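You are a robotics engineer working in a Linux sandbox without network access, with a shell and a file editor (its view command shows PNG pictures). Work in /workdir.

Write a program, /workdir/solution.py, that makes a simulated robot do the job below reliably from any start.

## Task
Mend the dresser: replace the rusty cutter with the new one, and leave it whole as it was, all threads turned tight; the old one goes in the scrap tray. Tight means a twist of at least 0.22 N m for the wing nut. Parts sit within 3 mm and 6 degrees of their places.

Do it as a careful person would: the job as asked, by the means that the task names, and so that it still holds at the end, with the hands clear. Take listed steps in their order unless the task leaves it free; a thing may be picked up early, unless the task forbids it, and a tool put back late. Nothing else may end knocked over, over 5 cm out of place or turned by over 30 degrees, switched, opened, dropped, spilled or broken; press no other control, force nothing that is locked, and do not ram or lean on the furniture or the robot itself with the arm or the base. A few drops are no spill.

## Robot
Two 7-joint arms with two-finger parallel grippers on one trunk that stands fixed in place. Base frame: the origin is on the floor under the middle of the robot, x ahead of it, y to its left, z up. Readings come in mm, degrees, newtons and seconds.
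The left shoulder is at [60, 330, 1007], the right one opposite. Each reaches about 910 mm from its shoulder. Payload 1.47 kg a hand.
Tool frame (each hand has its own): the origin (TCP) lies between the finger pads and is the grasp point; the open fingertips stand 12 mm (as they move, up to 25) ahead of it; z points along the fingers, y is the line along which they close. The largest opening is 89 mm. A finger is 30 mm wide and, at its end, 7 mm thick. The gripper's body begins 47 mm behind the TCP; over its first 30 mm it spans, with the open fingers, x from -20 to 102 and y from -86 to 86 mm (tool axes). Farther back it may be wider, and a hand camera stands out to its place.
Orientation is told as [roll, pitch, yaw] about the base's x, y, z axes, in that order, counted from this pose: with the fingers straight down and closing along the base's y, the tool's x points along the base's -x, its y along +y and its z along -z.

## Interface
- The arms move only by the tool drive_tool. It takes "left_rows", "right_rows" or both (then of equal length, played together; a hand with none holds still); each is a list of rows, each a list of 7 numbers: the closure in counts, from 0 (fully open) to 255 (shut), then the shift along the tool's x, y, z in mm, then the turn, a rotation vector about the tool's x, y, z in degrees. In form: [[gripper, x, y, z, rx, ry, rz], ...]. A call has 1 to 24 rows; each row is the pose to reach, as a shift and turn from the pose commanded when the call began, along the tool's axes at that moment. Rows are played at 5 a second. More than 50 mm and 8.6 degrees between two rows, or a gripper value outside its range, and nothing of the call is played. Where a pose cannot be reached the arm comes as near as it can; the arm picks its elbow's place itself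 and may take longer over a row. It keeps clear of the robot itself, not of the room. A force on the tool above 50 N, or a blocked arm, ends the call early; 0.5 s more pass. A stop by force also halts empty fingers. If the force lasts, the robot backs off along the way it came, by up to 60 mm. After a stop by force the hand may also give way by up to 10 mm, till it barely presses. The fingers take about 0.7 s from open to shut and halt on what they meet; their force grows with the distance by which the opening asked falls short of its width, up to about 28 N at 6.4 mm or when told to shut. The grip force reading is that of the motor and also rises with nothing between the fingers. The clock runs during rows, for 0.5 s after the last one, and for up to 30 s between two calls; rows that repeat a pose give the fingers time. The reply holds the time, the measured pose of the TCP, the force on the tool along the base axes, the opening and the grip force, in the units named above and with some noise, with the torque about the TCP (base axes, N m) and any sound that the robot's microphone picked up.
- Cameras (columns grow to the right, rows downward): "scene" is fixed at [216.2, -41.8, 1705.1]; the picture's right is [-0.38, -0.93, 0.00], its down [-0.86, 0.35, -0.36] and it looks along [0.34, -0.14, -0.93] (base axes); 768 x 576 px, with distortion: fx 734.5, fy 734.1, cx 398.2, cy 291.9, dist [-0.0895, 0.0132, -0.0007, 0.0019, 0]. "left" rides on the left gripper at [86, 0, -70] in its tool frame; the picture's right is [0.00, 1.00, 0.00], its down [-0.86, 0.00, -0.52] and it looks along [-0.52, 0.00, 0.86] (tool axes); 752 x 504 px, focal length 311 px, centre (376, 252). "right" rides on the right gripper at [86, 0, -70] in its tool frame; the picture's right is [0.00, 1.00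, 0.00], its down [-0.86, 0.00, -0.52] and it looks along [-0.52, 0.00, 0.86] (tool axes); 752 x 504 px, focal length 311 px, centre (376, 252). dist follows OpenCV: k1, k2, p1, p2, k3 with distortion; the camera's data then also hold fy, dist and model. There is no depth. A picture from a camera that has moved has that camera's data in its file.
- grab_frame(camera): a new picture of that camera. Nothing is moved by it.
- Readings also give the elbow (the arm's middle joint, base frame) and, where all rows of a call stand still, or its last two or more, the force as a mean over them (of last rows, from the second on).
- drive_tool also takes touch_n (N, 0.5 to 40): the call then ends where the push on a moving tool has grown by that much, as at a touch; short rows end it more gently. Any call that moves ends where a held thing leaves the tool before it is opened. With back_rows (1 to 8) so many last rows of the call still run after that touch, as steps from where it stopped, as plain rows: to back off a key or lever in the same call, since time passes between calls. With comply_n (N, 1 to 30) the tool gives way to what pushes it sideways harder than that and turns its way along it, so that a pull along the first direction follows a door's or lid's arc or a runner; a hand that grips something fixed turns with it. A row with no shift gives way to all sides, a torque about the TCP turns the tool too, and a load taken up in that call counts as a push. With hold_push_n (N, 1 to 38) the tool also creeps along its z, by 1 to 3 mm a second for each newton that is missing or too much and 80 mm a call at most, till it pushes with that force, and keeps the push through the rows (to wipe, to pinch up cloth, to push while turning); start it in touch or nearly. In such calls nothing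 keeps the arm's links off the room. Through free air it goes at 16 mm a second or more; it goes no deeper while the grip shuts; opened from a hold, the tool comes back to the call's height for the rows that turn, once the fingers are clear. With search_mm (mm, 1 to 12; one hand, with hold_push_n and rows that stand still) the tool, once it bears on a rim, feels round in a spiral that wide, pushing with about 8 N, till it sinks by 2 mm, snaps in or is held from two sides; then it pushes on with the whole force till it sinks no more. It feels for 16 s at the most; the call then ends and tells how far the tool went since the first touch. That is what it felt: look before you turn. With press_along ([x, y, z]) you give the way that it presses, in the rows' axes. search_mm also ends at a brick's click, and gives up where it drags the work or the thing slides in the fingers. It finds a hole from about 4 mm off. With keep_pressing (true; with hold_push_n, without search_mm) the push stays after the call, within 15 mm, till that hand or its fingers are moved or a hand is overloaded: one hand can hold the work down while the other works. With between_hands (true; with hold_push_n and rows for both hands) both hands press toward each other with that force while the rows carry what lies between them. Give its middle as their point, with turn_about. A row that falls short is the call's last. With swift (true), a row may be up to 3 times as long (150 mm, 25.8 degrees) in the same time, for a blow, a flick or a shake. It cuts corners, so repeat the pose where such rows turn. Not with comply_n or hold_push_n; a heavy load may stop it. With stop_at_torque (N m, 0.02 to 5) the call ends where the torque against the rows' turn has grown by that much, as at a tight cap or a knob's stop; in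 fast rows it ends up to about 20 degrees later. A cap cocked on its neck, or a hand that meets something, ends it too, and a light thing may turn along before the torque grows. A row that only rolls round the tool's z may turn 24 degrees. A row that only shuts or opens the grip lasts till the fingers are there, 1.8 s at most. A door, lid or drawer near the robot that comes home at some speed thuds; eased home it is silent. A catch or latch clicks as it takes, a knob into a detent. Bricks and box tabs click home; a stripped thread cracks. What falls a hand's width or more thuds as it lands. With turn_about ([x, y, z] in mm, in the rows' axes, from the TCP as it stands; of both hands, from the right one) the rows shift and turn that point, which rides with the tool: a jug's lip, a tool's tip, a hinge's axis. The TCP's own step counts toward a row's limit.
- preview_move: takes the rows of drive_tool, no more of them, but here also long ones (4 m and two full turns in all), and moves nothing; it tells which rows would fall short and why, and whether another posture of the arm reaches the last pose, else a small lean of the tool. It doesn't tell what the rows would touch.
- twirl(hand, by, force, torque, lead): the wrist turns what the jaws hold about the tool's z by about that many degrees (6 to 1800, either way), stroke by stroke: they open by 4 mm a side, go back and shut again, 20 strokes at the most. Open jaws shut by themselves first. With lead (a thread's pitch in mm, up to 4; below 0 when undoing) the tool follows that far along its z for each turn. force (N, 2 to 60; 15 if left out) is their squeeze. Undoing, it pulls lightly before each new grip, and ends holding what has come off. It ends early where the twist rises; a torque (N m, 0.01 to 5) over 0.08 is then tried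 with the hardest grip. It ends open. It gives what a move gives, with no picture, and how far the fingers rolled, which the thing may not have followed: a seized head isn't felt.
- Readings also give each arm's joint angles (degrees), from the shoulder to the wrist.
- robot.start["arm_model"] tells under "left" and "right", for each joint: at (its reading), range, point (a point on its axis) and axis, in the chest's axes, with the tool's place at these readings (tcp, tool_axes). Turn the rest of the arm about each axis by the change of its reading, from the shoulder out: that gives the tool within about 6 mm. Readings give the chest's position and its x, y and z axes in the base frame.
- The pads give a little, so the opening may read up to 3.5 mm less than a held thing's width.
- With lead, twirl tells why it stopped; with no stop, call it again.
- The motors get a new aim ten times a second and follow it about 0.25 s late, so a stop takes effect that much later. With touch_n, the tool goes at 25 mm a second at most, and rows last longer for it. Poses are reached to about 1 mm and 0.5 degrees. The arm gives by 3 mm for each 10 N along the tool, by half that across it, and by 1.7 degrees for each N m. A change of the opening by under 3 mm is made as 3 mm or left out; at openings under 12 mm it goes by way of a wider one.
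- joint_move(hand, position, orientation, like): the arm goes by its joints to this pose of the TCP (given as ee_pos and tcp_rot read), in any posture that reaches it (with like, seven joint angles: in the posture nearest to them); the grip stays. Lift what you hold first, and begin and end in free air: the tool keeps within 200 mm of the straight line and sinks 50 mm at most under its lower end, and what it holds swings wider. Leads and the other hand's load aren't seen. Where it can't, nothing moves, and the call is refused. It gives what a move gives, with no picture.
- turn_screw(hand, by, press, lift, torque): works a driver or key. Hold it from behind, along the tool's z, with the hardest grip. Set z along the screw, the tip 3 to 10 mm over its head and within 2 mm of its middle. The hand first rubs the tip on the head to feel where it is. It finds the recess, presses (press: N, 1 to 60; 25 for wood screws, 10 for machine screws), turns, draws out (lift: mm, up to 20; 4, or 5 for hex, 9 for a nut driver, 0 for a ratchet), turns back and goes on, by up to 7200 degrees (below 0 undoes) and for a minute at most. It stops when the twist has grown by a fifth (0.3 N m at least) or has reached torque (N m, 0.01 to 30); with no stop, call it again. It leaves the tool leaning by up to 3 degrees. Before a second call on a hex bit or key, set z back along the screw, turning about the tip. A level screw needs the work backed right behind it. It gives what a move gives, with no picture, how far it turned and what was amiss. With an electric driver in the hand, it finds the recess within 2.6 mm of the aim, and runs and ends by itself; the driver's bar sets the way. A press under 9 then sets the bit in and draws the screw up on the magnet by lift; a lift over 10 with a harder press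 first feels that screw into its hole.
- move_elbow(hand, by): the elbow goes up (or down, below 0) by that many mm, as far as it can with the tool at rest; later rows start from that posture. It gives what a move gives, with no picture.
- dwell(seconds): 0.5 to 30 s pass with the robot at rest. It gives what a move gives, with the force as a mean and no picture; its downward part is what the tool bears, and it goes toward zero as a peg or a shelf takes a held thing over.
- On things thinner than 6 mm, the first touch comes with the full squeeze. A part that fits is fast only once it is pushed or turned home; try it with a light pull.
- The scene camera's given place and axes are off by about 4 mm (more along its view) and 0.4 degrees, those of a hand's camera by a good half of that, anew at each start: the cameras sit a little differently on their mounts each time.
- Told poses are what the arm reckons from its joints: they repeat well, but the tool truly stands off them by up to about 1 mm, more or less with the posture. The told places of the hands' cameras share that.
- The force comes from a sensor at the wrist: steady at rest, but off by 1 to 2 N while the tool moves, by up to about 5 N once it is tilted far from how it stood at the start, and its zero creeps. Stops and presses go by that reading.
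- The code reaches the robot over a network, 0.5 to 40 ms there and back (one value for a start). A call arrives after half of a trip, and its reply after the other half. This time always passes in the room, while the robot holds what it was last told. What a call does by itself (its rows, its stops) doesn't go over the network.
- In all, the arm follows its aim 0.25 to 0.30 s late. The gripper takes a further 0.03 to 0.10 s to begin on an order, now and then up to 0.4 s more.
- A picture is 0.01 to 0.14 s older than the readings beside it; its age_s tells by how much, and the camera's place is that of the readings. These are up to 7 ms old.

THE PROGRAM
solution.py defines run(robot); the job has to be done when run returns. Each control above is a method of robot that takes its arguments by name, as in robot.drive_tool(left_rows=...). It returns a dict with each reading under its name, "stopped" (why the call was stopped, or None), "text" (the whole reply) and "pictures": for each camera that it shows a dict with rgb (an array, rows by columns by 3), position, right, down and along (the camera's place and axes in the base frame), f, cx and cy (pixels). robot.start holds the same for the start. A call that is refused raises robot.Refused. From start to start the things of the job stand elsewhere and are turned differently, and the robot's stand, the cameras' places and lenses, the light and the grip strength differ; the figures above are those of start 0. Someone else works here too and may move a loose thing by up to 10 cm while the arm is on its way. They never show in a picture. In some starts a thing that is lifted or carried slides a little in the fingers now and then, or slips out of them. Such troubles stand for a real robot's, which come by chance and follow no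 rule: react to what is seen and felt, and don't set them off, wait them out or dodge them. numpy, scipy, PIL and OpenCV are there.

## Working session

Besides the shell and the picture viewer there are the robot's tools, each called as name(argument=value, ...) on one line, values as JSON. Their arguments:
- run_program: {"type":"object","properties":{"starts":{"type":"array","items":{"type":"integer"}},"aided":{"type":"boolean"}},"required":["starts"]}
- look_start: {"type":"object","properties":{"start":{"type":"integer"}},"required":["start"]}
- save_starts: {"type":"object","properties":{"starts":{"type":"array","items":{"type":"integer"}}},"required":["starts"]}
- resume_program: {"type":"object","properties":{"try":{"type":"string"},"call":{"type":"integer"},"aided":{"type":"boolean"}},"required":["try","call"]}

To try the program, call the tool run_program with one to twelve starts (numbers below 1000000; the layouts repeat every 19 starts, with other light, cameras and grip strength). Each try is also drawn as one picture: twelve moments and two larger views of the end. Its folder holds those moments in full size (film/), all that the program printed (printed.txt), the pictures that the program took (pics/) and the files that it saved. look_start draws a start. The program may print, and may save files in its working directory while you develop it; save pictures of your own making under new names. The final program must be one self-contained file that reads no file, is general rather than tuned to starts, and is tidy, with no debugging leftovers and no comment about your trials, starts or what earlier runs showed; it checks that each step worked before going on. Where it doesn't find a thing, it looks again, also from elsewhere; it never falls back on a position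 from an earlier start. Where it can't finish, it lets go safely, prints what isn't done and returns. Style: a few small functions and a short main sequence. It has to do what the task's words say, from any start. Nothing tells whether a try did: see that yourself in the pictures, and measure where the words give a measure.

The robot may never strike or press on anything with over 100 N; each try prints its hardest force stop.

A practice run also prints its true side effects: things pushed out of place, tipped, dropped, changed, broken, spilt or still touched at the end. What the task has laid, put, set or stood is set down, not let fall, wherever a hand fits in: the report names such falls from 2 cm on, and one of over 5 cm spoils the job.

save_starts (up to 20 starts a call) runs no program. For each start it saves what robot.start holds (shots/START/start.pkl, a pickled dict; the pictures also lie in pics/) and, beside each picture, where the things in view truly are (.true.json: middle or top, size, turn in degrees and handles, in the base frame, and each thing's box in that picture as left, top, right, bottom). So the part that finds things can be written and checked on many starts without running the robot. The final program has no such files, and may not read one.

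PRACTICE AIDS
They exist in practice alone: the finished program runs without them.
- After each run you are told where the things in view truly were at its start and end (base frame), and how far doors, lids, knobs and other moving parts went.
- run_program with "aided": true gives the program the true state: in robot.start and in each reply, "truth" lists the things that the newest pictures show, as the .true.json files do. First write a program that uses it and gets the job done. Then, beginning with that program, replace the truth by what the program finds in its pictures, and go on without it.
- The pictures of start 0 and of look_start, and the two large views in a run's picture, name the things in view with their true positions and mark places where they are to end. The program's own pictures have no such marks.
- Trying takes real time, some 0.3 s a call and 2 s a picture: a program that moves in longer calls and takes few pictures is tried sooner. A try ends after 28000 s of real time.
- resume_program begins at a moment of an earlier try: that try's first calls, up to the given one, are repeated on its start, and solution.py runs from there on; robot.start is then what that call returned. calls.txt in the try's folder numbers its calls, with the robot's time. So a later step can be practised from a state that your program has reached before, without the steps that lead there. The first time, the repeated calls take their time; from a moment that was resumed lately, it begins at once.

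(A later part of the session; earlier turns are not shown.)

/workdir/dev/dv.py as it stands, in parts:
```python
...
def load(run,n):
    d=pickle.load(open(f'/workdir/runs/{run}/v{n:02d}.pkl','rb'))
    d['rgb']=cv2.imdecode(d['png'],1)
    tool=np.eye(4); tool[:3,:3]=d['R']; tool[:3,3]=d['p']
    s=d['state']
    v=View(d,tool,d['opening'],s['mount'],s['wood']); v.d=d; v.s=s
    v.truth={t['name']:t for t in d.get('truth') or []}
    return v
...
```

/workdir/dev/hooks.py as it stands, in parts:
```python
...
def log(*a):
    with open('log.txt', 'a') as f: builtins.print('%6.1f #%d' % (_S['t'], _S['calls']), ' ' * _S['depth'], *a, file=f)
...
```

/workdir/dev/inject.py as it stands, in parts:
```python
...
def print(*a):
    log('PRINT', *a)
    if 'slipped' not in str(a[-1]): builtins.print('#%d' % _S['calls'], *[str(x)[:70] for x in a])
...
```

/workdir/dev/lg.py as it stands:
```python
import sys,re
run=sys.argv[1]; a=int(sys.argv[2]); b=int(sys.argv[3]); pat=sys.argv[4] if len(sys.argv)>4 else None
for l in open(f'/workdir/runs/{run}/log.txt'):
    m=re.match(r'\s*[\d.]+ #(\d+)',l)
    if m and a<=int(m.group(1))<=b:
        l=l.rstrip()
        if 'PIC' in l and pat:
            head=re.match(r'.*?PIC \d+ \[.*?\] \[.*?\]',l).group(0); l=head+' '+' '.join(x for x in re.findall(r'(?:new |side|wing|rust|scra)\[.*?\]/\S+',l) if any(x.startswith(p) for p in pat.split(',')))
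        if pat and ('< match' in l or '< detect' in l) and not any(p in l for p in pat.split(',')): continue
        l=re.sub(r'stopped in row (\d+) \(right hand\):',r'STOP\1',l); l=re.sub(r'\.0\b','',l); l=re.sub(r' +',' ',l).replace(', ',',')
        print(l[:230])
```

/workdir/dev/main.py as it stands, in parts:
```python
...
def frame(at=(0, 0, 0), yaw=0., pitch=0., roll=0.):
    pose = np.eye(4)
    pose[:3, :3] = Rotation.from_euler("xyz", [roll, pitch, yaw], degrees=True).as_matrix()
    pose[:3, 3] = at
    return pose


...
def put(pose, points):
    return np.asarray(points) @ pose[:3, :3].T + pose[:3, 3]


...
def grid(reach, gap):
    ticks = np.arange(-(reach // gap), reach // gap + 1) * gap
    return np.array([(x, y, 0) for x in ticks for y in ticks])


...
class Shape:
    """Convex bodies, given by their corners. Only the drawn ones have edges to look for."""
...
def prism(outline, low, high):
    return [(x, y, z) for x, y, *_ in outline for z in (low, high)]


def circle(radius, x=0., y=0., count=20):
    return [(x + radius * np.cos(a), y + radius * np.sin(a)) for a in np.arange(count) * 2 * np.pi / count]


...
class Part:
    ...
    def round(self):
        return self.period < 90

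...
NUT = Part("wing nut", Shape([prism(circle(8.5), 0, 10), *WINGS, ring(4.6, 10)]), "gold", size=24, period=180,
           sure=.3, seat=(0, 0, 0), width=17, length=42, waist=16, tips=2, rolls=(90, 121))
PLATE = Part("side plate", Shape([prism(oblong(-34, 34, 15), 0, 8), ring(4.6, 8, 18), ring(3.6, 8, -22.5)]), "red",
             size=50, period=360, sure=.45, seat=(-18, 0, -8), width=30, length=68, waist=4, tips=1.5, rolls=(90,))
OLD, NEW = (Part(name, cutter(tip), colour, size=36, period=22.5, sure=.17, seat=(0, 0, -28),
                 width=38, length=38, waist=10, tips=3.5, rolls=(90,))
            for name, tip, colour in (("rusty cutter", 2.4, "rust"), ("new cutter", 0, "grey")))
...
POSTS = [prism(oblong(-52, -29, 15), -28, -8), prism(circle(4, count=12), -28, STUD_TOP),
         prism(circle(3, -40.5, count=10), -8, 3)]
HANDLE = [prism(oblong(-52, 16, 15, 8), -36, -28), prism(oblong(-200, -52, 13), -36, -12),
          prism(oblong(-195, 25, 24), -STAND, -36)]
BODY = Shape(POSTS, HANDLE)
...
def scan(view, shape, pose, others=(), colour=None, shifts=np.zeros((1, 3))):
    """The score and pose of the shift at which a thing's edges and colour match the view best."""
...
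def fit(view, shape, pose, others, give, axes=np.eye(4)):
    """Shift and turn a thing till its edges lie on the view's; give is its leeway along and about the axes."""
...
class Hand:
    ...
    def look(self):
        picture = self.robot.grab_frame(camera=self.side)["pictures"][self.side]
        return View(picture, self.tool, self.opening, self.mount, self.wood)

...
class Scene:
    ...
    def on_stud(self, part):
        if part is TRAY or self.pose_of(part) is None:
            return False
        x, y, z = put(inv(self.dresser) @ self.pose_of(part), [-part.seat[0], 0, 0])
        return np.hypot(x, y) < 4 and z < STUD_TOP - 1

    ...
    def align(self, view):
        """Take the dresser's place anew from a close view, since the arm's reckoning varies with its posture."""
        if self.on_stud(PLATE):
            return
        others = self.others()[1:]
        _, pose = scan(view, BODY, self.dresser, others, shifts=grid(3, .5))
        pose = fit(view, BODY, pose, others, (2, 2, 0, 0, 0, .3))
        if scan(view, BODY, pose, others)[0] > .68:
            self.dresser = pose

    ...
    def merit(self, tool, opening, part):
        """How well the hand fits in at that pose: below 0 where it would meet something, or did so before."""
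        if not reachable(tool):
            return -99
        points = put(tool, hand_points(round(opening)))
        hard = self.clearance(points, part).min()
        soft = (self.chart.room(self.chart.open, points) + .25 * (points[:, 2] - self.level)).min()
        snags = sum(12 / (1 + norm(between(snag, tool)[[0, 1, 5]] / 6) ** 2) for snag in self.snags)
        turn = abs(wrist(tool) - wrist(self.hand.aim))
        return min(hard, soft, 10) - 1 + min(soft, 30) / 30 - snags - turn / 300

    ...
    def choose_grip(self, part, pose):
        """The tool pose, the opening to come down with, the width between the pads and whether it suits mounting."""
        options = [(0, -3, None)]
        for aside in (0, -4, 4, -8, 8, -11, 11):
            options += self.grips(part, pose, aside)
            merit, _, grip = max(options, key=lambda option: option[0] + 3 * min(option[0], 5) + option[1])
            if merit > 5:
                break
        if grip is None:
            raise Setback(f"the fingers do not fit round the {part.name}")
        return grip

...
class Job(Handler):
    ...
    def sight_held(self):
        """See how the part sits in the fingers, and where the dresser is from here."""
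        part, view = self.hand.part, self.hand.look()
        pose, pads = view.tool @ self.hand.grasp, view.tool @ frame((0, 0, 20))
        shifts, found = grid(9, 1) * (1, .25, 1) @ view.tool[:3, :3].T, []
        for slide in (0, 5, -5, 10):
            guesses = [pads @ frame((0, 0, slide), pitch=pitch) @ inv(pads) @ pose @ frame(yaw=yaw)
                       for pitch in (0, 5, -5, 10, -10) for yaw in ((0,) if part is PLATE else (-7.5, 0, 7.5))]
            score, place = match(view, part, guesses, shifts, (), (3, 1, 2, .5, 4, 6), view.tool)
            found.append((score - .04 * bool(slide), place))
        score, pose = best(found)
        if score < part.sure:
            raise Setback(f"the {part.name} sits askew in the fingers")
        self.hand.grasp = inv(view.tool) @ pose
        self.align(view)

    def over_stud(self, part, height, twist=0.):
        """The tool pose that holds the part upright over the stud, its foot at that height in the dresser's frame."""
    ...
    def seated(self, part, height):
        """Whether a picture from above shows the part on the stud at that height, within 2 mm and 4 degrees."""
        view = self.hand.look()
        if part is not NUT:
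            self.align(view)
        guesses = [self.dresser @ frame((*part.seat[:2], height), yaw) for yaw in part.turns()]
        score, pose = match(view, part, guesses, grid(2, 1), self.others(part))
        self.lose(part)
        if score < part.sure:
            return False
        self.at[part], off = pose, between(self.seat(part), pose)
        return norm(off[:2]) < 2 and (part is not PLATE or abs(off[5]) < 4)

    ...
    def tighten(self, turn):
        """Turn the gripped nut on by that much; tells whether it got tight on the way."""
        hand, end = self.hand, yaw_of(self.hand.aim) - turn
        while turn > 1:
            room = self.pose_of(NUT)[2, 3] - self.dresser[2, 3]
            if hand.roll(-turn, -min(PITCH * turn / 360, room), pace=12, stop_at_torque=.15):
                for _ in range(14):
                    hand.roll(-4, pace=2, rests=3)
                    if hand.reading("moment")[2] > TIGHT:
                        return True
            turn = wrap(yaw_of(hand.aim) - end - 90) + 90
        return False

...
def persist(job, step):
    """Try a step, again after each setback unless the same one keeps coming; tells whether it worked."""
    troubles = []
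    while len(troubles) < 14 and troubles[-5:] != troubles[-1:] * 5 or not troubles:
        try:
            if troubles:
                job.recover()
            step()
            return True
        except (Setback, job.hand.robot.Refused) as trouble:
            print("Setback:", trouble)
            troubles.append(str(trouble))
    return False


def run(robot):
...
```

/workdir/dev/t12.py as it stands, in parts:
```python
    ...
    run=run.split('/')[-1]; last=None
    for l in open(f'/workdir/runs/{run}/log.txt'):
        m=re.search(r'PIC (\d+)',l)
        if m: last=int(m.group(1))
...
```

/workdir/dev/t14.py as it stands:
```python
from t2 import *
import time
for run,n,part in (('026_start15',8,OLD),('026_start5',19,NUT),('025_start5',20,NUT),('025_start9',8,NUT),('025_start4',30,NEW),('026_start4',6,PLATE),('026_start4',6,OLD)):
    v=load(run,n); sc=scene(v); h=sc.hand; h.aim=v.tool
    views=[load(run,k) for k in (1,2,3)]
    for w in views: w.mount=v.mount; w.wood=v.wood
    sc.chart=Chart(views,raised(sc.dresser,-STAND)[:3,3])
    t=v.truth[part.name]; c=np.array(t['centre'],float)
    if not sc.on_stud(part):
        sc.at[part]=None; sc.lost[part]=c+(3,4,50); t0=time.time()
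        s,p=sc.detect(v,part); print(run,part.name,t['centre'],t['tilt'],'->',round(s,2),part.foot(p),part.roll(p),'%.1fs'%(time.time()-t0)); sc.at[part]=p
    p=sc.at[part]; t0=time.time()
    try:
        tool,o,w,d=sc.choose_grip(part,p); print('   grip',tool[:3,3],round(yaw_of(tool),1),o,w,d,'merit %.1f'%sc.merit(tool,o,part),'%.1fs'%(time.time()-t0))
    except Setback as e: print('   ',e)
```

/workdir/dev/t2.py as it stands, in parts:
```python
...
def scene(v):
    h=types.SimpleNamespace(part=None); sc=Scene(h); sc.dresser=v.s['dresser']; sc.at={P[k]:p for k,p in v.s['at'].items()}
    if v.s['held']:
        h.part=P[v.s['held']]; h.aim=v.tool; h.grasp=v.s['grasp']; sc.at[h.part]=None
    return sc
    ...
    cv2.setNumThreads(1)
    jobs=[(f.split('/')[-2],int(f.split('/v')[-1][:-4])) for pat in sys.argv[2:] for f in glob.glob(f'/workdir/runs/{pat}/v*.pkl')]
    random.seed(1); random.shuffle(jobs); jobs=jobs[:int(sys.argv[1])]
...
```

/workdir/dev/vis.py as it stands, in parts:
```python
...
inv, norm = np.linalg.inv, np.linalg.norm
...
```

```bash
cd /workdir/dev && python3 - <<'E'
s=open('main.py').read()
def rep(a,b):
    global s
    assert s.count(a)==1,(s.count(a),a)
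    s=s.replace(a,b)
rep("options = [(0, -3, None)]","options = [(-90, 0, None)]")
rep("/ 30 - snags - turn / 300","/ 30 - 10 * (hard < .5) - snags - turn / 300")
rep('''    while len(troubles) < 14 and troubles[-5:] != troubles[-1:] * 5 or not troubles:
''','''    for _ in range(14):
''')
rep('''            troubles.append(str(trouble))
''','''            troubles.append(str(trouble))
        if troubles[-5:] == troubles[-1:] * 5:
            break
''')
open('main.py','w').write(s)
E
python3 t14.py; cp main.py main_v4.py; cat main.py hooks.py > ../solution.py
```

```text
026_start15 rusty cutter [592.0, -380.0, 774.0] 0 -> 0.36 [ 591.11 -379.69  763.9 ] 0 5.5s
   grip [ 591.11 -379.69  791.61] -5.8 54 38 True merit -11.3 2.0s
026_start5 wing nut [502.0, -153.0, 767.0] 121 -> 0.62 [ 495.22 -153.31  759.6 ] 121 9.6s
   grip [ 502.96 -151.29  784.99] 14.6 58.73471269293049 42.73471269293049 False merit -10.0 1.8s
025_start5 wing nut [523.0, -160.0, 770.0] 0 -> 0.62 [ 521.25 -160.18  759.6 ] 0 6.9s
   grip [ 517.25 -160.21  785.52] 0.4 58.214999423468285 42.214999423468285 False merit 0.5 2.0s
025_start9 wing nut [548.0, -243.0, 842.0] 0 -> 0.62 [ 549.54 -242.48  831.9 ] 0 3.9s
   grip [ 549.54 -242.48  858.24] -159.2 51.99939057987027 35.99939057987027 False merit 3.7 3.6s
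025_start4 new cutter [424.0, -90.0, 778.0] 180 -> 0.49 [423.38 -90.15 768.1 ] 0 5.4s
   grip [423.38 -90.15 795.81] -59.4 54 38 True merit 5.6 0.6s
   grip [ 509.2  -130.07  850.45] 90.0 46 30 True merit 4.7 0.1s
   grip [ 509.19 -148.07  831.91] 90.0 54 38 True merit 10.0 0.4s
```

run_program(starts=[100,101,102,103,104,105,106,107,108,109,110,111], aided=true)

```text
start 100: the program ran to its end; ended at 516 s after 243 calls; force stops 0; side effects: none; picture: runs/027_start100/film.png
truly, at the start (base frame, mm): new cutter middle [490.0, -354.0, 770.0], turned 24.0 degrees; side plate middle [560.0, -180.0, 828.0], turned -90.0 degrees; wing nut middle [560.0, -198.0, 842.0], turned -90.0 degrees; rusty cutter middle [560.0, -198.0, 814.0], turned -90.0 degrees; scrap tray top [444.0, -192.0, 764.0], turned -80.0 degrees; scrap tray middle [444.0, -192.0, 774.0], turned -80.0 degrees
truly, at the end (base frame, mm): new cutter middle [560.0, -198.0, 814.0], turned 45.0 degrees; side plate middle [560.0, -180.0, 828.0], turned -90.0 degrees; wing nut middle [560.0, -198.0, 842.0], turned 41.0 degrees; rusty cutter middle [442.0, -192.0, 774.0], turned -165.0 degrees; scrap tray top [444.0, -192.0, 764.0], turned -80.0 degrees; scrap tray middle [444.0, -192.0, 774.0], turned -80.0 degrees; leaflet middle [750.0, -192.0, 893.0], turned -94.0 degrees; microfibre cloth middle [571.0, 229.0, 763.0], its own corners [[397.0, 390.0, 763.0], [412.0, 66.0, 764.0], [735.0, 75.0, 763.0], [720.0, 398.0, 765.0]], 100% lying open
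t=262 #128 Setback: the new cutter is no longer between the fingers
t=516 #243 The dresser is mended.

start 101: the program ran to its end; ended at 589 s after 265 calls; force stops 0; side effects: none; picture: runs/027_start101/film.png
truly, at the start (base frame, mm): new cutter middle [448.0, -211.0, 770.0], turned 5.0 degrees; side plate middle [610.0, -180.0, 828.0], turned -90.0 degrees; wing nut middle [610.0, -198.0, 842.0], turned -90.0 degrees; rusty cutter middle [610.0, -198.0, 814.0], turned -90.0 degrees; scrap tray top [600.0, -296.0, 764.0], turned -21.0 degrees; scrap tray middle [600.0, -296.0, 774.0], turned -21.0 degrees
truly, at the end (base frame, mm): new cutter middle [610.0, -199.0, 814.0], turned -156.0 degrees; side plate middle [610.0, -181.0, 828.0], turned -90.0 degrees; wing nut middle [610.0, -198.0, 842.0], turned -139.0 degrees; rusty cutter middle [600.0, -295.0, 774.0], turned 79.0 degrees; scrap tray top [600.0, -296.0, 764.0], turned -21.0 degrees; scrap tray middle [600.0, -296.0, 774.0], turned -21.0 degrees; leaflet middle [879.0, -184.0, 893.0], turned -89.0 degrees; microfibre cloth middle [621.0, 229.0, 763.0], its own corners [[447.0, 390.0, 763.0], [462.0, 66.0, 764.0], [785.0, 75.0, 763.0], [770.0, 398.0, 765.0]], 100% lying open
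t=326 #148 Setback: the side plate slipped from the fingers
t=589 #265 The dresser is mended.

start 102: the program ran to its end; ended at 486 s after 232 calls; force stops 0; side effects: none; picture: runs/027_start102/film.png
truly, at the start (base frame, mm): new cutter middle [545.0, -94.0, 770.0], turned -84.0 degrees; side plate middle [610.0, -180.0, 828.0], turned -90.0 degrees; wing nut middle [610.0, -198.0, 842.0], turned -90.0 degrees; rusty cutter middle [610.0, -198.0, 814.0], turned -90.0 degrees; scrap tray top [635.0, -312.0, 764.0], turned -90.0 degrees; scrap tray middle [635.0, -312.0, 774.0], turned -90.0 degrees; microfibre cloth middle [621.0, 229.0, 763.0], its own corners [[447.0, 390.0, 763.0], [462.0, 66.0, 764.0], [785.0, 75.0, 763.0], [770.0, 398.0, 765.0]], 100% lying open
truly, at the end (base frame, mm): new cutter middle [610.0, -198.0, 814.0], turned -1.0 degrees; side plate middle [610.0, -180.0, 828.0], turned -90.0 degrees; wing nut middle [610.0, -198.0, 842.0], turned 42.0 degrees; rusty cutter middle [636.0, -312.0, 774.0], turned 180.0 degrees; scrap tray top [635.0, -312.0, 764.0], turned -90.0 degrees; scrap tray middle [635.0, -312.0, 774.0], turned -90.0 degrees; leaflet middle [826.0, -182.0, 893.0], turned -86.0 degrees; microfibre cloth middle [621.0, 229.0, 763.0], its own corners [[447.0, 390.0, 763.0], [462.0, 66.0, 764.0], [785.0, 75.0, 763.0], [770.0, 398.0, 765.0]], 100% lying open
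t=486 #232 The dresser is mended.

start 103: the program ran to its end; ended at 615 s after 281 calls; force stops 0; side effects: none; picture: runs/027_start103/film.png
truly, at the start (base frame, mm): new cutter middle [617.0, -172.0, 770.0], turned 61.0 degrees; side plate middle [710.0, -130.0, 828.0], turned -90.0 degrees; wing nut middle [710.0, -148.0, 842.0], turned -90.0 degrees; rusty cutter middle [710.0, -148.0, 814.0], turned -90.0 degrees; scrap tray top [720.0, -233.0, 764.0], turned 173.0 degrees
truly, at the end (base frame, mm): new cutter middle [710.0, -148.0, 814.0], turned 45.0 degrees; side plate middle [710.0, -131.0, 828.0], turned -90.0 degrees; wing nut middle [710.0, -148.0, 842.0], turned 42.0 degrees; rusty cutter middle [720.0, -233.0, 774.0], turned -95.0 degrees; scrap tray top [720.0, -233.0, 764.0], turned 173.0 degrees; scrap tray middle [720.0, -233.0, 774.0], turned 173.0 degrees; leaflet middle [946.0, -142.0, 893.0], turned -86.0 degrees; microfibre cloth middle [721.0, 279.0, 763.0], its own corners [[547.0, 440.0, 763.0], [562.0, 116.0, 764.0], [885.0, 125.0, 763.0], [870.0, 448.0, 765.0]], 100% lying open
t=177 #88 Setback: the wing nut slipped from the fingers
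t=264 #126 Setback: the new cutter is no longer between the fingers
t=328 #150 Setback: the side plate slipped from the fingers
t=432 #193 Setback: the wing nut slipped from the fingers
t=615 #281 The dresser is mended.

start 104: the program ran to its end; ended at 530 s after 239 calls; force stops 0; side effects: none; picture: runs/027_start104/film.png
truly, at the start (base frame, mm): new cutter middle [429.0, -345.0, 770.0], turned -68.0 degrees; side plate middle [560.0, -230.0, 828.0], turned -90.0 degrees; wing nut middle [560.0, -248.0, 842.0], turned -90.0 degrees; rusty cutter middle [560.0, -248.0, 814.0], turned -90.0 degrees; scrap tray top [587.0, -332.0, 764.0], turned -90.0 degrees; microfibre cloth middle [571.0, 179.0, 763.0], its own corners [[397.0, 340.0, 763.0], [412.0, 16.0, 764.0], [735.0, 25.0, 763.0], [720.0, 348.0, 765.0]], 100% lying open; leaflet middle [789.0, -240.0, 893.0], turned -90.0 degrees; scrap tray middle [587.0, -332.0, 774.0], turned -90.0 degrees
truly, at the end (base frame, mm): new cutter middle [560.0, -248.0, 814.0], turned 68.0 degrees; side plate middle [560.0, -230.0, 828.0], turned -90.0 degrees; wing nut middle [560.0, -248.0, 842.0], turned -141.0 degrees; rusty cutter middle [589.0, -333.0, 774.0], turned 150.0 degrees; scrap tray top [587.0, -332.0, 764.0], turned -90.0 degrees; scrap tray middle [587.0, -332.0, 774.0], turned -90.0 degrees; leaflet middle [789.0, -240.0, 893.0], turned -90.0 degrees; microfibre cloth middle [571.0, 179.0, 763.0], its own corners [[397.0, 340.0, 763.0], [412.0, 16.0, 764.0], [735.0, 25.0, 763.0], [720.0, 348.0, 765.0]], 100% lying open
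t=264 #122 Setback: the new cutter is no longer between the fingers
t=530 #239 The dresser is mended.

start 105: the program ran to its end; ended at 615 s after 275 calls; force stops 0; side effects: none; picture: runs/027_start105/film.png
truly, at the start (base frame, mm): new cutter middle [522.0, -255.0, 770.0], turned -172.0 degrees; side plate middle [610.0, -180.0, 828.0], turned -90.0 degrees; wing nut middle [610.0, -198.0, 842.0], turned -90.0 degrees; rusty cutter middle [610.0, -198.0, 814.0], turned -90.0 degrees; scrap tray top [635.0, -312.0, 764.0], turned -90.0 degrees; scrap tray middle [635.0, -312.0, 774.0], turned -90.0 degrees
truly, at the end (base frame, mm): new cutter middle [610.0, -198.0, 814.0], turned -90.0 degrees; side plate middle [610.0, -180.0, 828.0], turned -90.0 degrees; wing nut middle [610.0, -198.0, 842.0], turned 48.0 degrees; rusty cutter middle [636.0, -312.0, 774.0], turned -180.0 degrees; scrap tray top [635.0, -312.0, 764.0], turned -90.0 degrees; scrap tray middle [635.0, -312.0, 774.0], turned -90.0 degrees; leaflet middle [856.0, -188.0, 893.0], turned -91.0 degrees
t=183 #90 Setback: the wing nut slipped from the fingers
t=358 #161 Setback: the wing nut slipped from the fingers
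t=615 #275 The dresser is mended.

start 106: the program ran to its end; ended at 543 s after 244 calls; force stops 0; side effects: none; picture: runs/027_start106/film.png
truly, at the start (base frame, mm): new cutter middle [530.0, -132.0, 770.0], turned -134.0 degrees; side plate middle [610.0, -180.0, 828.0], turned -90.0 degrees; wing nut middle [610.0, -198.0, 842.0], turned -90.0 degrees; rusty cutter middle [610.0, -198.0, 814.0], turned -90.0 degrees; scrap tray top [620.0, -291.0, 764.0], turned -158.0 degrees; scrap tray middle [620.0, -291.0, 774.0], turned -158.0 degrees; microfibre cloth middle [621.0, 229.0, 763.0], its own corners [[447.0, 390.0, 763.0], [462.0, 66.0, 764.0], [785.0, 75.0, 763.0], [770.0, 398.0, 765.0]], 100% lying open
truly, at the end (base frame, mm): new cutter middle [610.0, -198.0, 814.0], turned 112.0 degrees; side plate middle [610.0, -180.0, 828.0], turned -90.0 degrees; wing nut middle [610.0, -198.0, 842.0], turned 30.0 degrees; rusty cutter middle [621.0, -290.0, 774.0], turned -105.0 degrees; scrap tray top [620.0, -291.0, 764.0], turned -158.0 degrees; scrap tray middle [620.0, -291.0, 774.0], turned -158.0 degrees; leaflet middle [844.0, -181.0, 893.0], turned -97.0 degrees; microfibre cloth middle [621.0, 229.0, 763.0], its own corners [[447.0, 390.0, 763.0], [462.0, 66.0, 764.0], [785.0, 75.0, 763.0], [770.0, 398.0, 765.0]], 100% lying open
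t=214 #102 Setback: the side plate slipped from the fingers
t=543 #244 The dresser is mended.

start 107: the program ran to its end; ended at 501 s after 235 calls; force stops 0; side effects: none; picture: runs/027_start107/film.png
truly, at the start (base frame, mm): new cutter middle [370.0, -291.0, 770.0], turned 131.0 degrees; side plate middle [510.0, -230.0, 828.0], turned -90.0 degrees; wing nut middle [510.0, -248.0, 842.0], turned -90.0 degrees; rusty cutter middle [510.0, -248.0, 814.0], turned -90.0 degrees; scrap tray top [517.0, -373.0, 764.0], turned 137.0 degrees; scrap tray middle [517.0, -373.0, 774.0], turned 137.0 degrees; microfibre cloth middle [521.0, 179.0, 763.0], its own corners [[347.0, 340.0, 763.0], [362.0, 16.0, 764.0], [685.0, 25.0, 763.0], [670.0, 348.0, 765.0]], 100% lying open; leaflet middle [730.0, -205.0, 893.0], turned -84.0 degrees
truly, at the end (base frame, mm): new cutter middle [510.0, -248.0, 814.0], turned 157.0 degrees; side plate middle [510.0, -230.0, 828.0], turned -90.0 degrees; wing nut middle [510.0, -248.0, 842.0], turned 41.0 degrees; rusty cutter middle [516.0, -373.0, 774.0], turned -135.0 degrees; scrap tray top [517.0, -373.0, 764.0], turned 137.0 degrees; scrap tray middle [517.0, -373.0, 774.0], turned 137.0 degrees; leaflet middle [730.0, -205.0, 893.0], turned -84.0 degrees; microfibre cloth middle [521.0, 179.0, 763.0], its own corners [[347.0, 340.0, 763.0], [362.0, 16.0, 764.0], [685.0, 25.0, 763.0], [670.0, 348.0, 765.0]], 100% lying open; charger clip jaw middle [610.0, 420.0, 772.0], turned to -0.0 degrees (shut 0.0, open 22.0)
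truly, parts that move: charger clip jaw turns from 0 (shut) to 22 (open) degrees: -0 at the start, -0 to -0 on the way, -0 at the end
t=501 #235 The dresser is mended.

start 108: the program ran to its end; ended at 509 s after 236 calls; force stops 0; side effects: none; picture: runs/027_start108/film.png
truly, at the start (base frame, mm): new cutter middle [674.0, -160.0, 770.0], turned -146.0 degrees; side plate middle [610.0, -130.0, 828.0], turned -90.0 degrees; wing nut middle [610.0, -148.0, 842.0], turned -90.0 degrees; rusty cutter middle [610.0, -148.0, 814.0], turned -90.0 degrees; scrap tray top [612.0, -276.0, 764.0], turned -106.0 degrees; scrap tray middle [612.0, -276.0, 774.0], turned -106.0 degrees
truly, at the end (base frame, mm): new cutter middle [610.0, -148.0, 814.0], turned 157.0 degrees; side plate middle [610.0, -130.0, 828.0], turned -90.0 degrees; wing nut middle [610.0, -148.0, 842.0], turned 44.0 degrees; rusty cutter middle [613.0, -278.0, 774.0], turned 165.0 degrees; scrap tray top [612.0, -276.0, 764.0], turned -106.0 degrees; scrap tray middle [612.0, -276.0, 774.0], turned -106.0 degrees; leaflet middle [823.0, -123.0, 893.0], turned -89.0 degrees; microfibre cloth middle [621.0, 279.0, 763.0], its own corners [[447.0, 440.0, 763.0], [462.0, 116.0, 764.0], [785.0, 125.0, 763.0], [770.0, 448.0, 765.0]], 100% lying open
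t=509 #236 The dresser is mended.

start 109: the program ran to its end; ended at 563 s after 254 calls; force stops 0; side effects: none; picture: runs/027_start109/film.png
truly, at the start (base frame, mm): new cutter middle [413.0, -117.0, 770.0], turned -146.0 degrees; side plate middle [510.0, -130.0, 828.0], turned -90.0 degrees; wing nut middle [510.0, -148.0, 842.0], turned -90.0 degrees; rusty cutter middle [510.0, -148.0, 814.0], turned -90.0 degrees; scrap tray top [436.0, -275.0, 764.0], turned 8.0 degrees; scrap tray middle [436.0, -275.0, 774.0], turned 8.0 degrees; leaflet middle [739.0, -137.0, 893.0], turned -92.0 degrees; microfibre cloth middle [521.0, 279.0, 763.0], its own corners [[347.0, 440.0, 763.0], [362.0, 116.0, 764.0], [685.0, 125.0, 763.0], [670.0, 448.0, 765.0]], 100% lying open
truly, at the end (base frame, mm): new cutter middle [510.0, -148.0, 814.0], turned 180.0 degrees; side plate middle [510.0, -131.0, 828.0], turned -90.0 degrees; wing nut middle [510.0, -148.0, 842.0], turned -138.0 degrees; rusty cutter middle [437.0, -276.0, 774.0], turned -90.0 degrees; scrap tray top [436.0, -275.0, 764.0], turned 8.0 degrees; scrap tray middle [436.0, -275.0, 774.0], turned 8.0 degrees; leaflet middle [739.0, -137.0, 893.0], turned -92.0 degrees; microfibre cloth middle [521.0, 279.0, 763.0], its own corners [[347.0, 440.0, 763.0], [362.0, 116.0, 764.0], [685.0, 125.0, 763.0], [670.0, 448.0, 765.0]], 100% lying open
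t=305 #142 Setback: something is under the hand
t=563 #254 The dresser is mended.

start 110: the program ran to its end; ended at 547 s after 249 calls; force stops 0; side effects: none; picture: runs/027_start110/film.png
truly, at the start (base frame, mm): new cutter middle [493.0, -385.0, 770.0], turned 63.0 degrees; side plate middle [660.0, -230.0, 828.0], turned -90.0 degrees; wing nut middle [660.0, -248.0, 842.0], turned -90.0 degrees; rusty cutter middle [660.0, -248.0, 814.0], turned -90.0 degrees; scrap tray top [621.0, -367.0, 764.0], turned 82.0 degrees; microfibre cloth middle [671.0, 179.0, 763.0], its own corners [[497.0, 340.0, 763.0], [512.0, 16.0, 764.0], [835.0, 25.0, 763.0], [820.0, 348.0, 765.0]], 100% lying open
truly, at the end (base frame, mm): new cutter middle [660.0, -248.0, 814.0], turned 180.0 degrees; side plate middle [660.0, -230.0, 828.0], turned -90.0 degrees; wing nut middle [660.0, -248.0, 842.0], turned 44.0 degrees; rusty cutter middle [621.0, -366.0, 774.0], turned 165.0 degrees; scrap tray top [621.0, -367.0, 764.0], turned 82.0 degrees; scrap tray middle [621.0, -367.0, 774.0], turned 82.0 degrees; leaflet middle [877.0, -207.0, 893.0], turned -97.0 degrees; microfibre cloth middle [671.0, 179.0, 763.0], its own corners [[497.0, 340.0, 763.0], [512.0, 16.0, 764.0], [835.0, 25.0, 763.0], [820.0, 348.0, 765.0]], 100% lying open
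t=355 #156 Setback: the side plate does not sit in its place
t=547 #249 The dresser is mended.

start 111: the program ran to its end; ended at 506 s after 237 calls; force stops 0; side effects: none; picture: runs/027_start111/film.png
truly, at the start (base frame, mm): new cutter middle [533.0, -190.0, 770.0], turned -151.0 degrees; side plate middle [660.0, -130.0, 828.0], turned -90.0 degrees; wing nut middle [660.0, -148.0, 842.0], turned -90.0 degrees; rusty cutter middle [660.0, -148.0, 814.0], turned -90.0 degrees; scrap tray top [685.0, -262.0, 764.0], turned -90.0 degrees
truly, at the end (base frame, mm): new cutter middle [660.0, -148.0, 814.0], turned 90.0 degrees; side plate middle [660.0, -130.0, 828.0], turned -90.0 degrees; wing nut middle [660.0, -148.0, 842.0], turned 45.0 degrees; rusty cutter middle [686.0, -260.0, 774.0], turned 30.0 degrees; scrap tray top [685.0, -262.0, 764.0], turned -90.0 degrees; scrap tray middle [685.0, -262.0, 774.0], turned -90.0 degrees; leaflet middle [862.0, -134.0, 893.0], turned -90.0 degrees; microfibre cloth middle [671.0, 279.0, 763.0], its own corners [[497.0, 440.0, 763.0], [512.0, 116.0, 764.0], [835.0, 125.0, 763.0], [820.0, 448.0, 765.0]], 100% lying open
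t=506 #237 The dresser is mended.
```

```bash
cd /workdir/dev && for a in "100 124 132" "103 122 130" "104 118 126"; do set -- $a; python3 lg.py 027_start$1 $2 $3 new | grep -E "PIC|match . new|PRINT" | grep -v '(0,None' | cut -c1-150 | head -9; echo; done; python3 lg.py 027_start109 136 146 side | grep -v -e '(0,None' | cut -c1-170 | head -20; echo; python3 lg.py 027_start110 148 160 side | grep -v -e '(0,None' | cut -c1-170
```

```text
 252.3 #124 PIC 10 [491.7,-351.7,895.5] [-0.2,0,175] new [490,-354,770]/24/0
 252.3 #124 < match . new cutter = (0.50,<[ 489.9 -351.7 760.2] y3.2 t0>)
 262.5 #128 PIC 11 [489.7,-351.9,787.8] [0,0.1,175.6] new [573,-354,770]/24/0
 262.5 #128 < match . new cutter = (0.51,<[ 573.6 -351.5 760.2] y1.1 t0>)
 262.5 #128 < match . new cutter = (0.09,<[ 590.4 -348.4 760.2] y1.5 t0>)
 262.5 #128 PRINT Setback: the new cutter is no longer between the fingers
 272.2 #131 PIC 12 [573.7,-351.7,895.6] [0.1,0,-118.8] new [573,-354,770]/24/0
 272.2 #131 < match . new cutter = (0.41,<[ 573.8 -351.6 760.2] y1.9 t0>)
 272.2 #131 < match . new cutter = (0.00,<[ 585.3 -352.1 779.2] y-105 t90>)

 254 #122 PIC 10 [616.3,-172.1,895.3] [-0.1,-0.2,-58.6] new [617,-172,770]/61/0
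 254 #122 < match . new cutter = (0.33,<[ 616.4 -172.3 760. ] y15.8 t0>)
 263.9 #126 PIC 11 [617.1,-172.7,787.5] [-0.2,-0.2,-59.3] new [549,-148,770]/72/0
 263.9 #126 < match . new cutter = (0.48,<[ 548.1 -148.2 760. ] y4.8 t0>)
 263.9 #126 PRINT Setback: the new cutter is no longer between the fingers
 272.7 #129 PIC 12 [547.5,-148.4,895.3] [0.2,-0.2,-55.1] new [549,-148,770]/72/0
 272.7 #129 < match . new cutter = (0.31,<[ 548.4 -148.2 760. ] y3.7 t0>)

 249.1 #118 PIC 10 [429.5,-347.5,895.2] [0,0.2,140.2] new [429,-345,770]/-68/0
 249.1 #118 < match . new cutter = (0.51,<[ 429.8 -345.6 760. ] y0.1 t0>)
 264.3 #122 PIC 11 [430,-345.8,787.5] [0.1,0.1,142.5] new [468,-410,770]/-65/0
 264.3 #122 < match . new cutter = (0.59,<[ 469.2 -410.7 760. ] y1.8 t0>)
 264.3 #122 PRINT Setback: the new cutter is no longer between the fingers
 273.5 #125 PIC 12 [469.2,-410.9,895.6] [0,0.1,136.8] new [468,-410,770]/-65/0
 273.5 #125 < match . new cutter = (0.46,<[ 468.8 -410.3 760. ] y1.9 t0>)

 291.9 #136 . drive [510.5,-148.6,895.2] [-0.1,0.1,-81.8] F [-0.5,-0.1,-0.1] M 0 o 53.6 el -136
 291.9 #137 PIC 13 [510.5,-148.6,895.2] [-0.1,0.1,-81.8] side[380,41,764]/-60/0
 291.9 #137 < seated . new cutter -28 = True
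 291.9 #137 > mount . side plate
 291.9 #137 > take . side plate
 291.9 #137 < choose_grip . side plate <[381.1 41.7 760. ] y-59.9 t0> = (<[381.1 41.7 786.3] y120.1 t180>,46,30,True)
 295.2 #138 . joint [381.9,41,894.9] [0,0,-60] F [-0.2,-0.3,0.1] M 0.01 o 53.6 el -124
 295.2 #139 PIC 14 [381.9,41,894.9] [0,0,-60] side[380,41,764]/-60/0
 295.2 #139 < match . side plate = (0.86,<[381. 41.9 760. ] y-59.9 t0>)
 295.2 #139 < choose_grip . side plate <[381. 41.9 760. ] y-59.9 t0> = (<[381. 41.9 786.3] y120.1 t180>,46,30,True)
 299 #140 . drive [380.7,41.7,895.1] [0,0,-60] F [-0.3,-0.2,0] M -0.01 o 46.4 el -124
 304.3 #141 . drive {'touch_n': 6} [381.1,41.9,791.1] [0.4,-0.1,-60] F [-0.8,-0.7,1.6] M -0.02 o 46.4 el -92 STOP22 the force on the tool changed by as much as was asked;
 305.4 #142 . drive {'touch_n': 6} [381.4,42.3,791.2] [0.3,-0.2,-60.1] F [-0.3,-0.3,0.4] M 0 o 46.4 el -92 STOP1 the force on the tool changed by as much as was asked; th
 305.4 #142 PRINT Setback: something is under the hand
 305.4 #142 > recover .
 308.2 #143 . drive [381.2,41.8,894.5] [0,0.1,-60] F [-0.3,-0.2,-0.1] M 0 o 46.4 el -125
 308.2 #143 > mount . side plate
 308.2 #143 > take . side plate
 308.2 #143 < choose_grip . side plate <[381. 41.9 760. ] y-59.9 t0> = (<[381. 41.9 786.3] y-59.9 t180>,46,30,True)
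 312.9 #144 . joint [381.1,41.8,895] [0,0,119.9] F [-0.2,-0.2,0.1] M 0 o 46.4 el -137

 335.6 #148 . drive [531.6,-107.2,822.3] [-0.1,-0.1,-74.8] F [-0.2,0.6,-1.3] M -0.01 o 30 el -116
 343.1 #149 . drive {'touch_n': 6} [619.9,-189.1,873.7] [-0.2,0,-84.9] F [-0.3,1,-1] M -0.02 o 30 el -142
 346.3 #150 . drive {'touch_n': 6} [661.5,-228.3,887.1] [-0.1,0.2,-89.7] F [-0.1,0.9,-1] M -0.01 o 30 el -163
 346.3 #151 PIC 17 [661.5,-228.3,887.1] [-0.1,0.2,-89.7] side[661,-228,865]/-90/0
 346.3 #151 < match . side plate = (0.76,<[ 662.7 -226.9 860.8] y-89.6 t1.6>)
 346.3 #151 < match . side plate = (0.77,<[ 662.7 -227.6 860.1] y-89.7 t1.1>)
 346.3 #151 < match . side plate = (0.75,<[ 662.8 -225.9 861.9] y-89.3 t2.3>)
 346.3 #151 < match . side plate = (0.77,<[ 662.6 -228.7 858.9] y-89.6 t0.5>)
 346.3 #151 grasp [ 1.3 -1.3 -26.3 2.2 -0.1 -179.9] dresser <[ 661.5 -245.1 831.9] y-89.7 t0>
 348.1 #152 . drive [660.2,-227.8,877.1] [-0.2,-1.4,-89.8] F [0.3,0.3,-1] M -0.01 o 30 el -157
 352 #153 . drive {'touch_n': 6} [660.7,-228.7,850.6] [-0.1,-1.3,-89.8] F [0,-0.6,0.4] M -0.01 o 30 el -153 STOP16 the force on the tool changed by as much as was asked; 
 353.2 #154 . drive [660.3,-227.3,851] [-0.1,-1.3,-89.8] F [-0.1,0.2,0.2] M -0.01 o 45.5 el -153
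 354.7 #155 . drive [660.2,-227.3,895.1] [-0.1,-1.3,-89.9] F [-0.3,0.1,0.1] M -0.01 o 45.5 el -160
 354.7 #156 PIC 18 [660.2,-227.3,895.1] [-0.1,-1.3,-89.9] side[660,-230,828]/-90/0
 354.7 #156 < match . side plate = (0.69,<[ 661.7 -229.2 823.9] y-90.1 t0>)
 354.7 #156 < seated . side plate -8 = False
 354.7 #156 PRINT Setback: the side plate does not sit in its place
 354.7 #156 > recover .
 354.7 #156 > mount . side plate
 356.8 #157 . joint [661.3,-244.8,894.6] [0,-0.2,-89.8] F [-0.2,0.4,0.4] M -0.01 o 45.5 el -184
 356.8 #158 PIC 19 [661.3,-244.8,894.6] [0,-0.2,-89.8] side[660,-230,828]/-90/0
 356.8 #158 < match . side plate = (0.69,<[ 661.9 -230.6 823.9] y-90 t0>)
 356.8 #158 < seated . side plate -8 = False
 356.8 #158 > take . side plate
 356.8 #158 < choose_grip . side plate <[ 661.9 -230.6 823.9] y-90 t0> = (<[ 661.9 -230.6 850.2] y90 t180>,46,30,True)
 358.6 #159 . joint [661.9,-231.2,895.4] [0,-0.2,-89.8] F [0.1,0.4,0.1] M 0 o 45.5 el -181
 358.6 #159 < choose_grip . side plate <[ 661.9 -230.6 823.9] y-90 t0> = (<[ 661.9 -230.6 850.2] y90 t180>,46,30,True)
 361 #160 . drive {'touch_n': 6} [662.1,-231,850.4] [0,-0.2,-89.8] F [-0.1,0.5,0.2] M -0.01 o 45.5 el -172
```

```bash
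cd /workdir/dev && cat > t15.py <<'E'
from t2 import *
import re
CAPPED = Shape([put(frame(PLATE.seat), body) for body in PLATE.shape.bodies] + POSTS, HANDLE + [prism(circle(17), -28, -8)])
for run in sorted(glob.glob('/workdir/runs/'+sys.argv[1])):
    run=run.split('/')[-1]; last=None; out=[]; S=None; prev=None
    for l in open(f'/workdir/runs/{run}/log.txt'):
        m=re.search(r'PIC (\d+)',l)
        if m: last=int(m.group(1))
        if ' grasp ' in l or '< seated' in l:
            v=load(run,last); sc=scene(v)
            if S is None: S=np.round((sc.dresser[:2,3]-(10,2))/50)*50+(10,2); d0=sc.dresser; out.append('survey %s'%(d0[:2,3]-S).round(1))
            capped=sc.on_stud(PLATE); shape=CAPPED if capped else BODY
            others=sc.others(*([PLATE,NEW] if capped else []))[1:]
            _,pose=scan(v,shape,d0,others,shifts=grid(3,.5)); pose=fit(v,shape,pose,others,(2,2,0,0,0,.3))
            s=scan(v,shape,pose,others)[0]
            tag=(v.s['held'] or '-')[:1]+('c' if capped else '')
            out.append('%s %.1f,%.1f/%.0f'%(tag,*(pose[:2,3]-S),100*s))
    print(run[4:],*out,sep=' | ')
E
python3 t15.py '027_*'
```

```text
start100 | survey [0.3 1.9] | n 0.3,1.5/86 | - 0.2,1.6/79 | s 0.2,2.0/83 | -c 0.7,2.0/70 | wc 0.4,1.7/66 | -c 0.8,1.3/68 | -c 0.7,1.8/57
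start101 | survey [-0.   0.3] | n -0.2,0.3/87 | - -0.3,0.2/81 | s -0.0,0.3/-100 | -c -0.3,0.4/77 | wc 0.0,0.4/75 | -c -0.7,0.3/81 | -c -0.1,0.4/58
start102 | survey [ 1.9 -1. ] | n 1.6,-1.2/89 | - 1.8,-1.3/79 | s 1.9,-0.6/84 | -c 1.9,-0.6/74 | wc 2.1,-1.4/72 | -c 2.1,-2.4/71 | -c 2.1,-1.0/67
start103 | survey [-0.3 -1.1] | n -0.4,0.1/85 | - -0.3,-0.4/77 | s -0.2,-0.2/74 | -c -0.6,-0.3/77 | wc -0.4,-0.4/76 | -c -0.8,0.0/79 | -c 0.1,-1.1/60
start104 | survey [ 0.5 -0.6] | n 0.3,-0.6/84 | - 0.7,-0.6/82 | s 0.5,-0.0/80 | -c 0.7,-0.3/80 | wc 0.7,-0.2/79 | -c 0.5,-0.1/77 | -c 0.8,-0.5/61
start105 | survey [1.1 0.6] | n 1.1,0.8/83 | - 1.0,0.7/76 | s 1.1,1.1/76 | -c 1.3,1.5/73 | wc 1.2,1.1/67 | -c 1.2,0.1/65 | -c 1.2,1.2/61
start106 | survey [1.  0.4] | n 0.5,0.4/81 | - 0.7,0.4/82 | s 0.8,0.6/85 | -c 0.7,1.0/69 | wc 0.9,0.7/71 | -c 0.8,-1.0/71 | -c 1.4,0.5/62
start107 | survey [-1.7 -0.7] | n -1.7,-0.8/86 | - -1.4,-0.8/81 | s -1.6,-0.3/86 | -c -1.4,-0.1/73 | wc -1.5,-0.6/68 | -c -1.4,-0.9/70 | -c -1.6,-0.5/64
start108 | survey [-0.6 -1.6] | n -0.6,-1.0/83 | - -0.7,-1.2/78 | s -0.5,-0.7/80 | -c -0.4,-0.9/64 | wc -0.4,-1.9/66 | -c -0.2,-1.3/67 | -c 0.2,-1.2/58
start109 | survey [0.8 0.1] | n 1.0,-0.3/85 | - 0.7,0.1/83 | s 0.8,0.1/-100 | -c 1.2,0.4/75 | wc 1.3,-0.5/78 | -c 1.0,-0.1/84 | -c 1.1,-0.2/68
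start110 | survey [1.  0.8] | n 1.3,1.2/83 | - 1.1,1.0/79 | s 1.5,3.0/69 | -c 1.7,1.2/71 | -c 1.8,-1.1/68 | s 1.2,1.4/77 | -c 1.1,1.2/77 | wc 1.0,0.8/66 | -c 0.9,1.2/66 | -c 1.0,1.0/61
start111 | survey [-0.6 -0. ] | n -0.4,-0.4/85 | - -0.4,-0.2/83 | s -0.1,-0.1/86 | -c -0.3,-0.0/72 | wc -0.2,-0.6/72 | -c 0.1,-1.6/70 | -c -0.2,-0.1/68
```

```bash
cd /workdir/dev && python3 - <<'E'
s=open('main.py').read()
def rep(a,b):
    global s
    assert s.count(a)==1,(s.count(a),a)
    s=s.replace(a,b)
rep('''        if self.on_stud(PLATE):
            return
        others = self.others()[1:]
''','''        others = self.others()[1:]
''')
rep('''        """See how the part sits in the fingers, and where the dresser is from here."""''','''        """See how the part sits in the fingers and, while the dresser's head is bare, where that is from here."""''')
rep('''        self.hand.grasp = inv(view.tool) @ pose
        self.align(view)
''','''        self.hand.grasp = inv(view.tool) @ pose
        if part is NEW:
            self.align(view)
''')
rep('''within 2 mm and 4 degrees."""
        view = self.hand.look()
        if part is not NUT:
            self.align(view)
''','''within 3 mm and 4 degrees."""
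        view = self.hand.look()
''')
rep("return norm(off[:2]) < 2 and","return norm(off[:2]) < 3 and")
open('main.py','w').write(s)
E
grep -h -B1 -A14 "stop_at_torque.*torque" ../runs/027_start107/log.txt | cut -c1-170 | tail -22; for d in ../runs/027_*; do grep -c search_mm $d/log.txt; done | tr '\n' ' '
```

```text
 480.6 #222   . drive  [509.8, -248.4, 859.2] [0.1, -0.1, -90.0] F [4.2, 0.7, -0.1] M 0.02 o 16.4 el -139 
 482.1 #223   . drive {'stop_at_torque': 0.15} [509.3, -248.5, 859.1] [0.3, 0.2, -128.0] F [1.5, 0.4, 0.4] M -0.12 o 16.4 el -113 stopped in row 5 (right hand): the torqu
 483.9 #224   . drive  [509.5, -248.2, 859.1] [0.3, 0.2, -131.8] F [2.0, 0.1, -0.1] M 0.13 o 16.4 el -112 
 485.7 #225   . drive  [509.6, -248.1, 859.1] [0.2, 0.2, -135.7] F [1.4, 0.3, 0.0] M 0.13 o 16.8 el -110 
 487.4 #226   . drive  [509.6, -248.1, 859.1] [0.2, 0.2, -139.4] F [1.5, -0.4, 0.4] M 0.12 o 16.8 el -108 
 489.2 #227   . drive  [509.7, -248.1, 859.1] [0.1, 0.1, -143.4] F [1.2, 0.3, 0.1] M 0.24 o 16.8 el -107 
 490.9 #228   . drive  [509.7, -248.1, 859.1] [0.1, 0.2, -147.2] F [4.1, 1.9, -0.2] M 0.21 o 16.8 el -103 
 492.7 #229   . drive  [509.6, -248.1, 859.1] [0.0, 0.3, -151.3] F [2.8, 2.3, 0.1] M 0.43 o 16.8 el -100 
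 494.4 #230   . drive  [509.6, -248.1, 859.1] [-0.1, 0.3, -155.0] F [2.1, 2.5, 0.9] M 0.35 o 17.2 el -100 
 496.2 #231   . drive  [509.7, -248.1, 859.1] [-0.2, 0.3, -158.7] F [-0.4, 0.1, 1.4] M 0.37 o 17.2 el -99 
 498.0 #232   . drive  [509.6, -248.1, 859.1] [-0.2, 0.5, -162.7] F [4.7, 2.0, 0.0] M 0.71 o 17.6 el -97 
 499.8 #233   . drive  [509.7, -248.1, 859.1] [-0.2, 0.5, -162.7] F [0.8, 0.2, 0.2] M 0.0 o 54.0 el -97 
 501.1 #234   . drive  [508.9, -248.5, 894.9] [0.1, 0.2, -163.8] F [0.5, 0.6, -0.1] M 0.0 o 54.0 el -102 
 501.1 #235    PIC 22 [508.9, -248.5, 894.9] [0.1, 0.2, -163.8] new [510.0, -248.0, 814.0]/157.0/0 side[510.0, -230.0, 828.0]/-90.0/0 wing[510.0, -248.0, 842.0]/41.0/0 ru
 501.1 #235    < match . wing nut = (0.63, <[ 508.1 -248.6  831.8] y41.1 t0.0>)
 501.1 #235   < seated . wing nut 0 = True
1 1 0 0 0 0 0 0 0 0 0 1 
```

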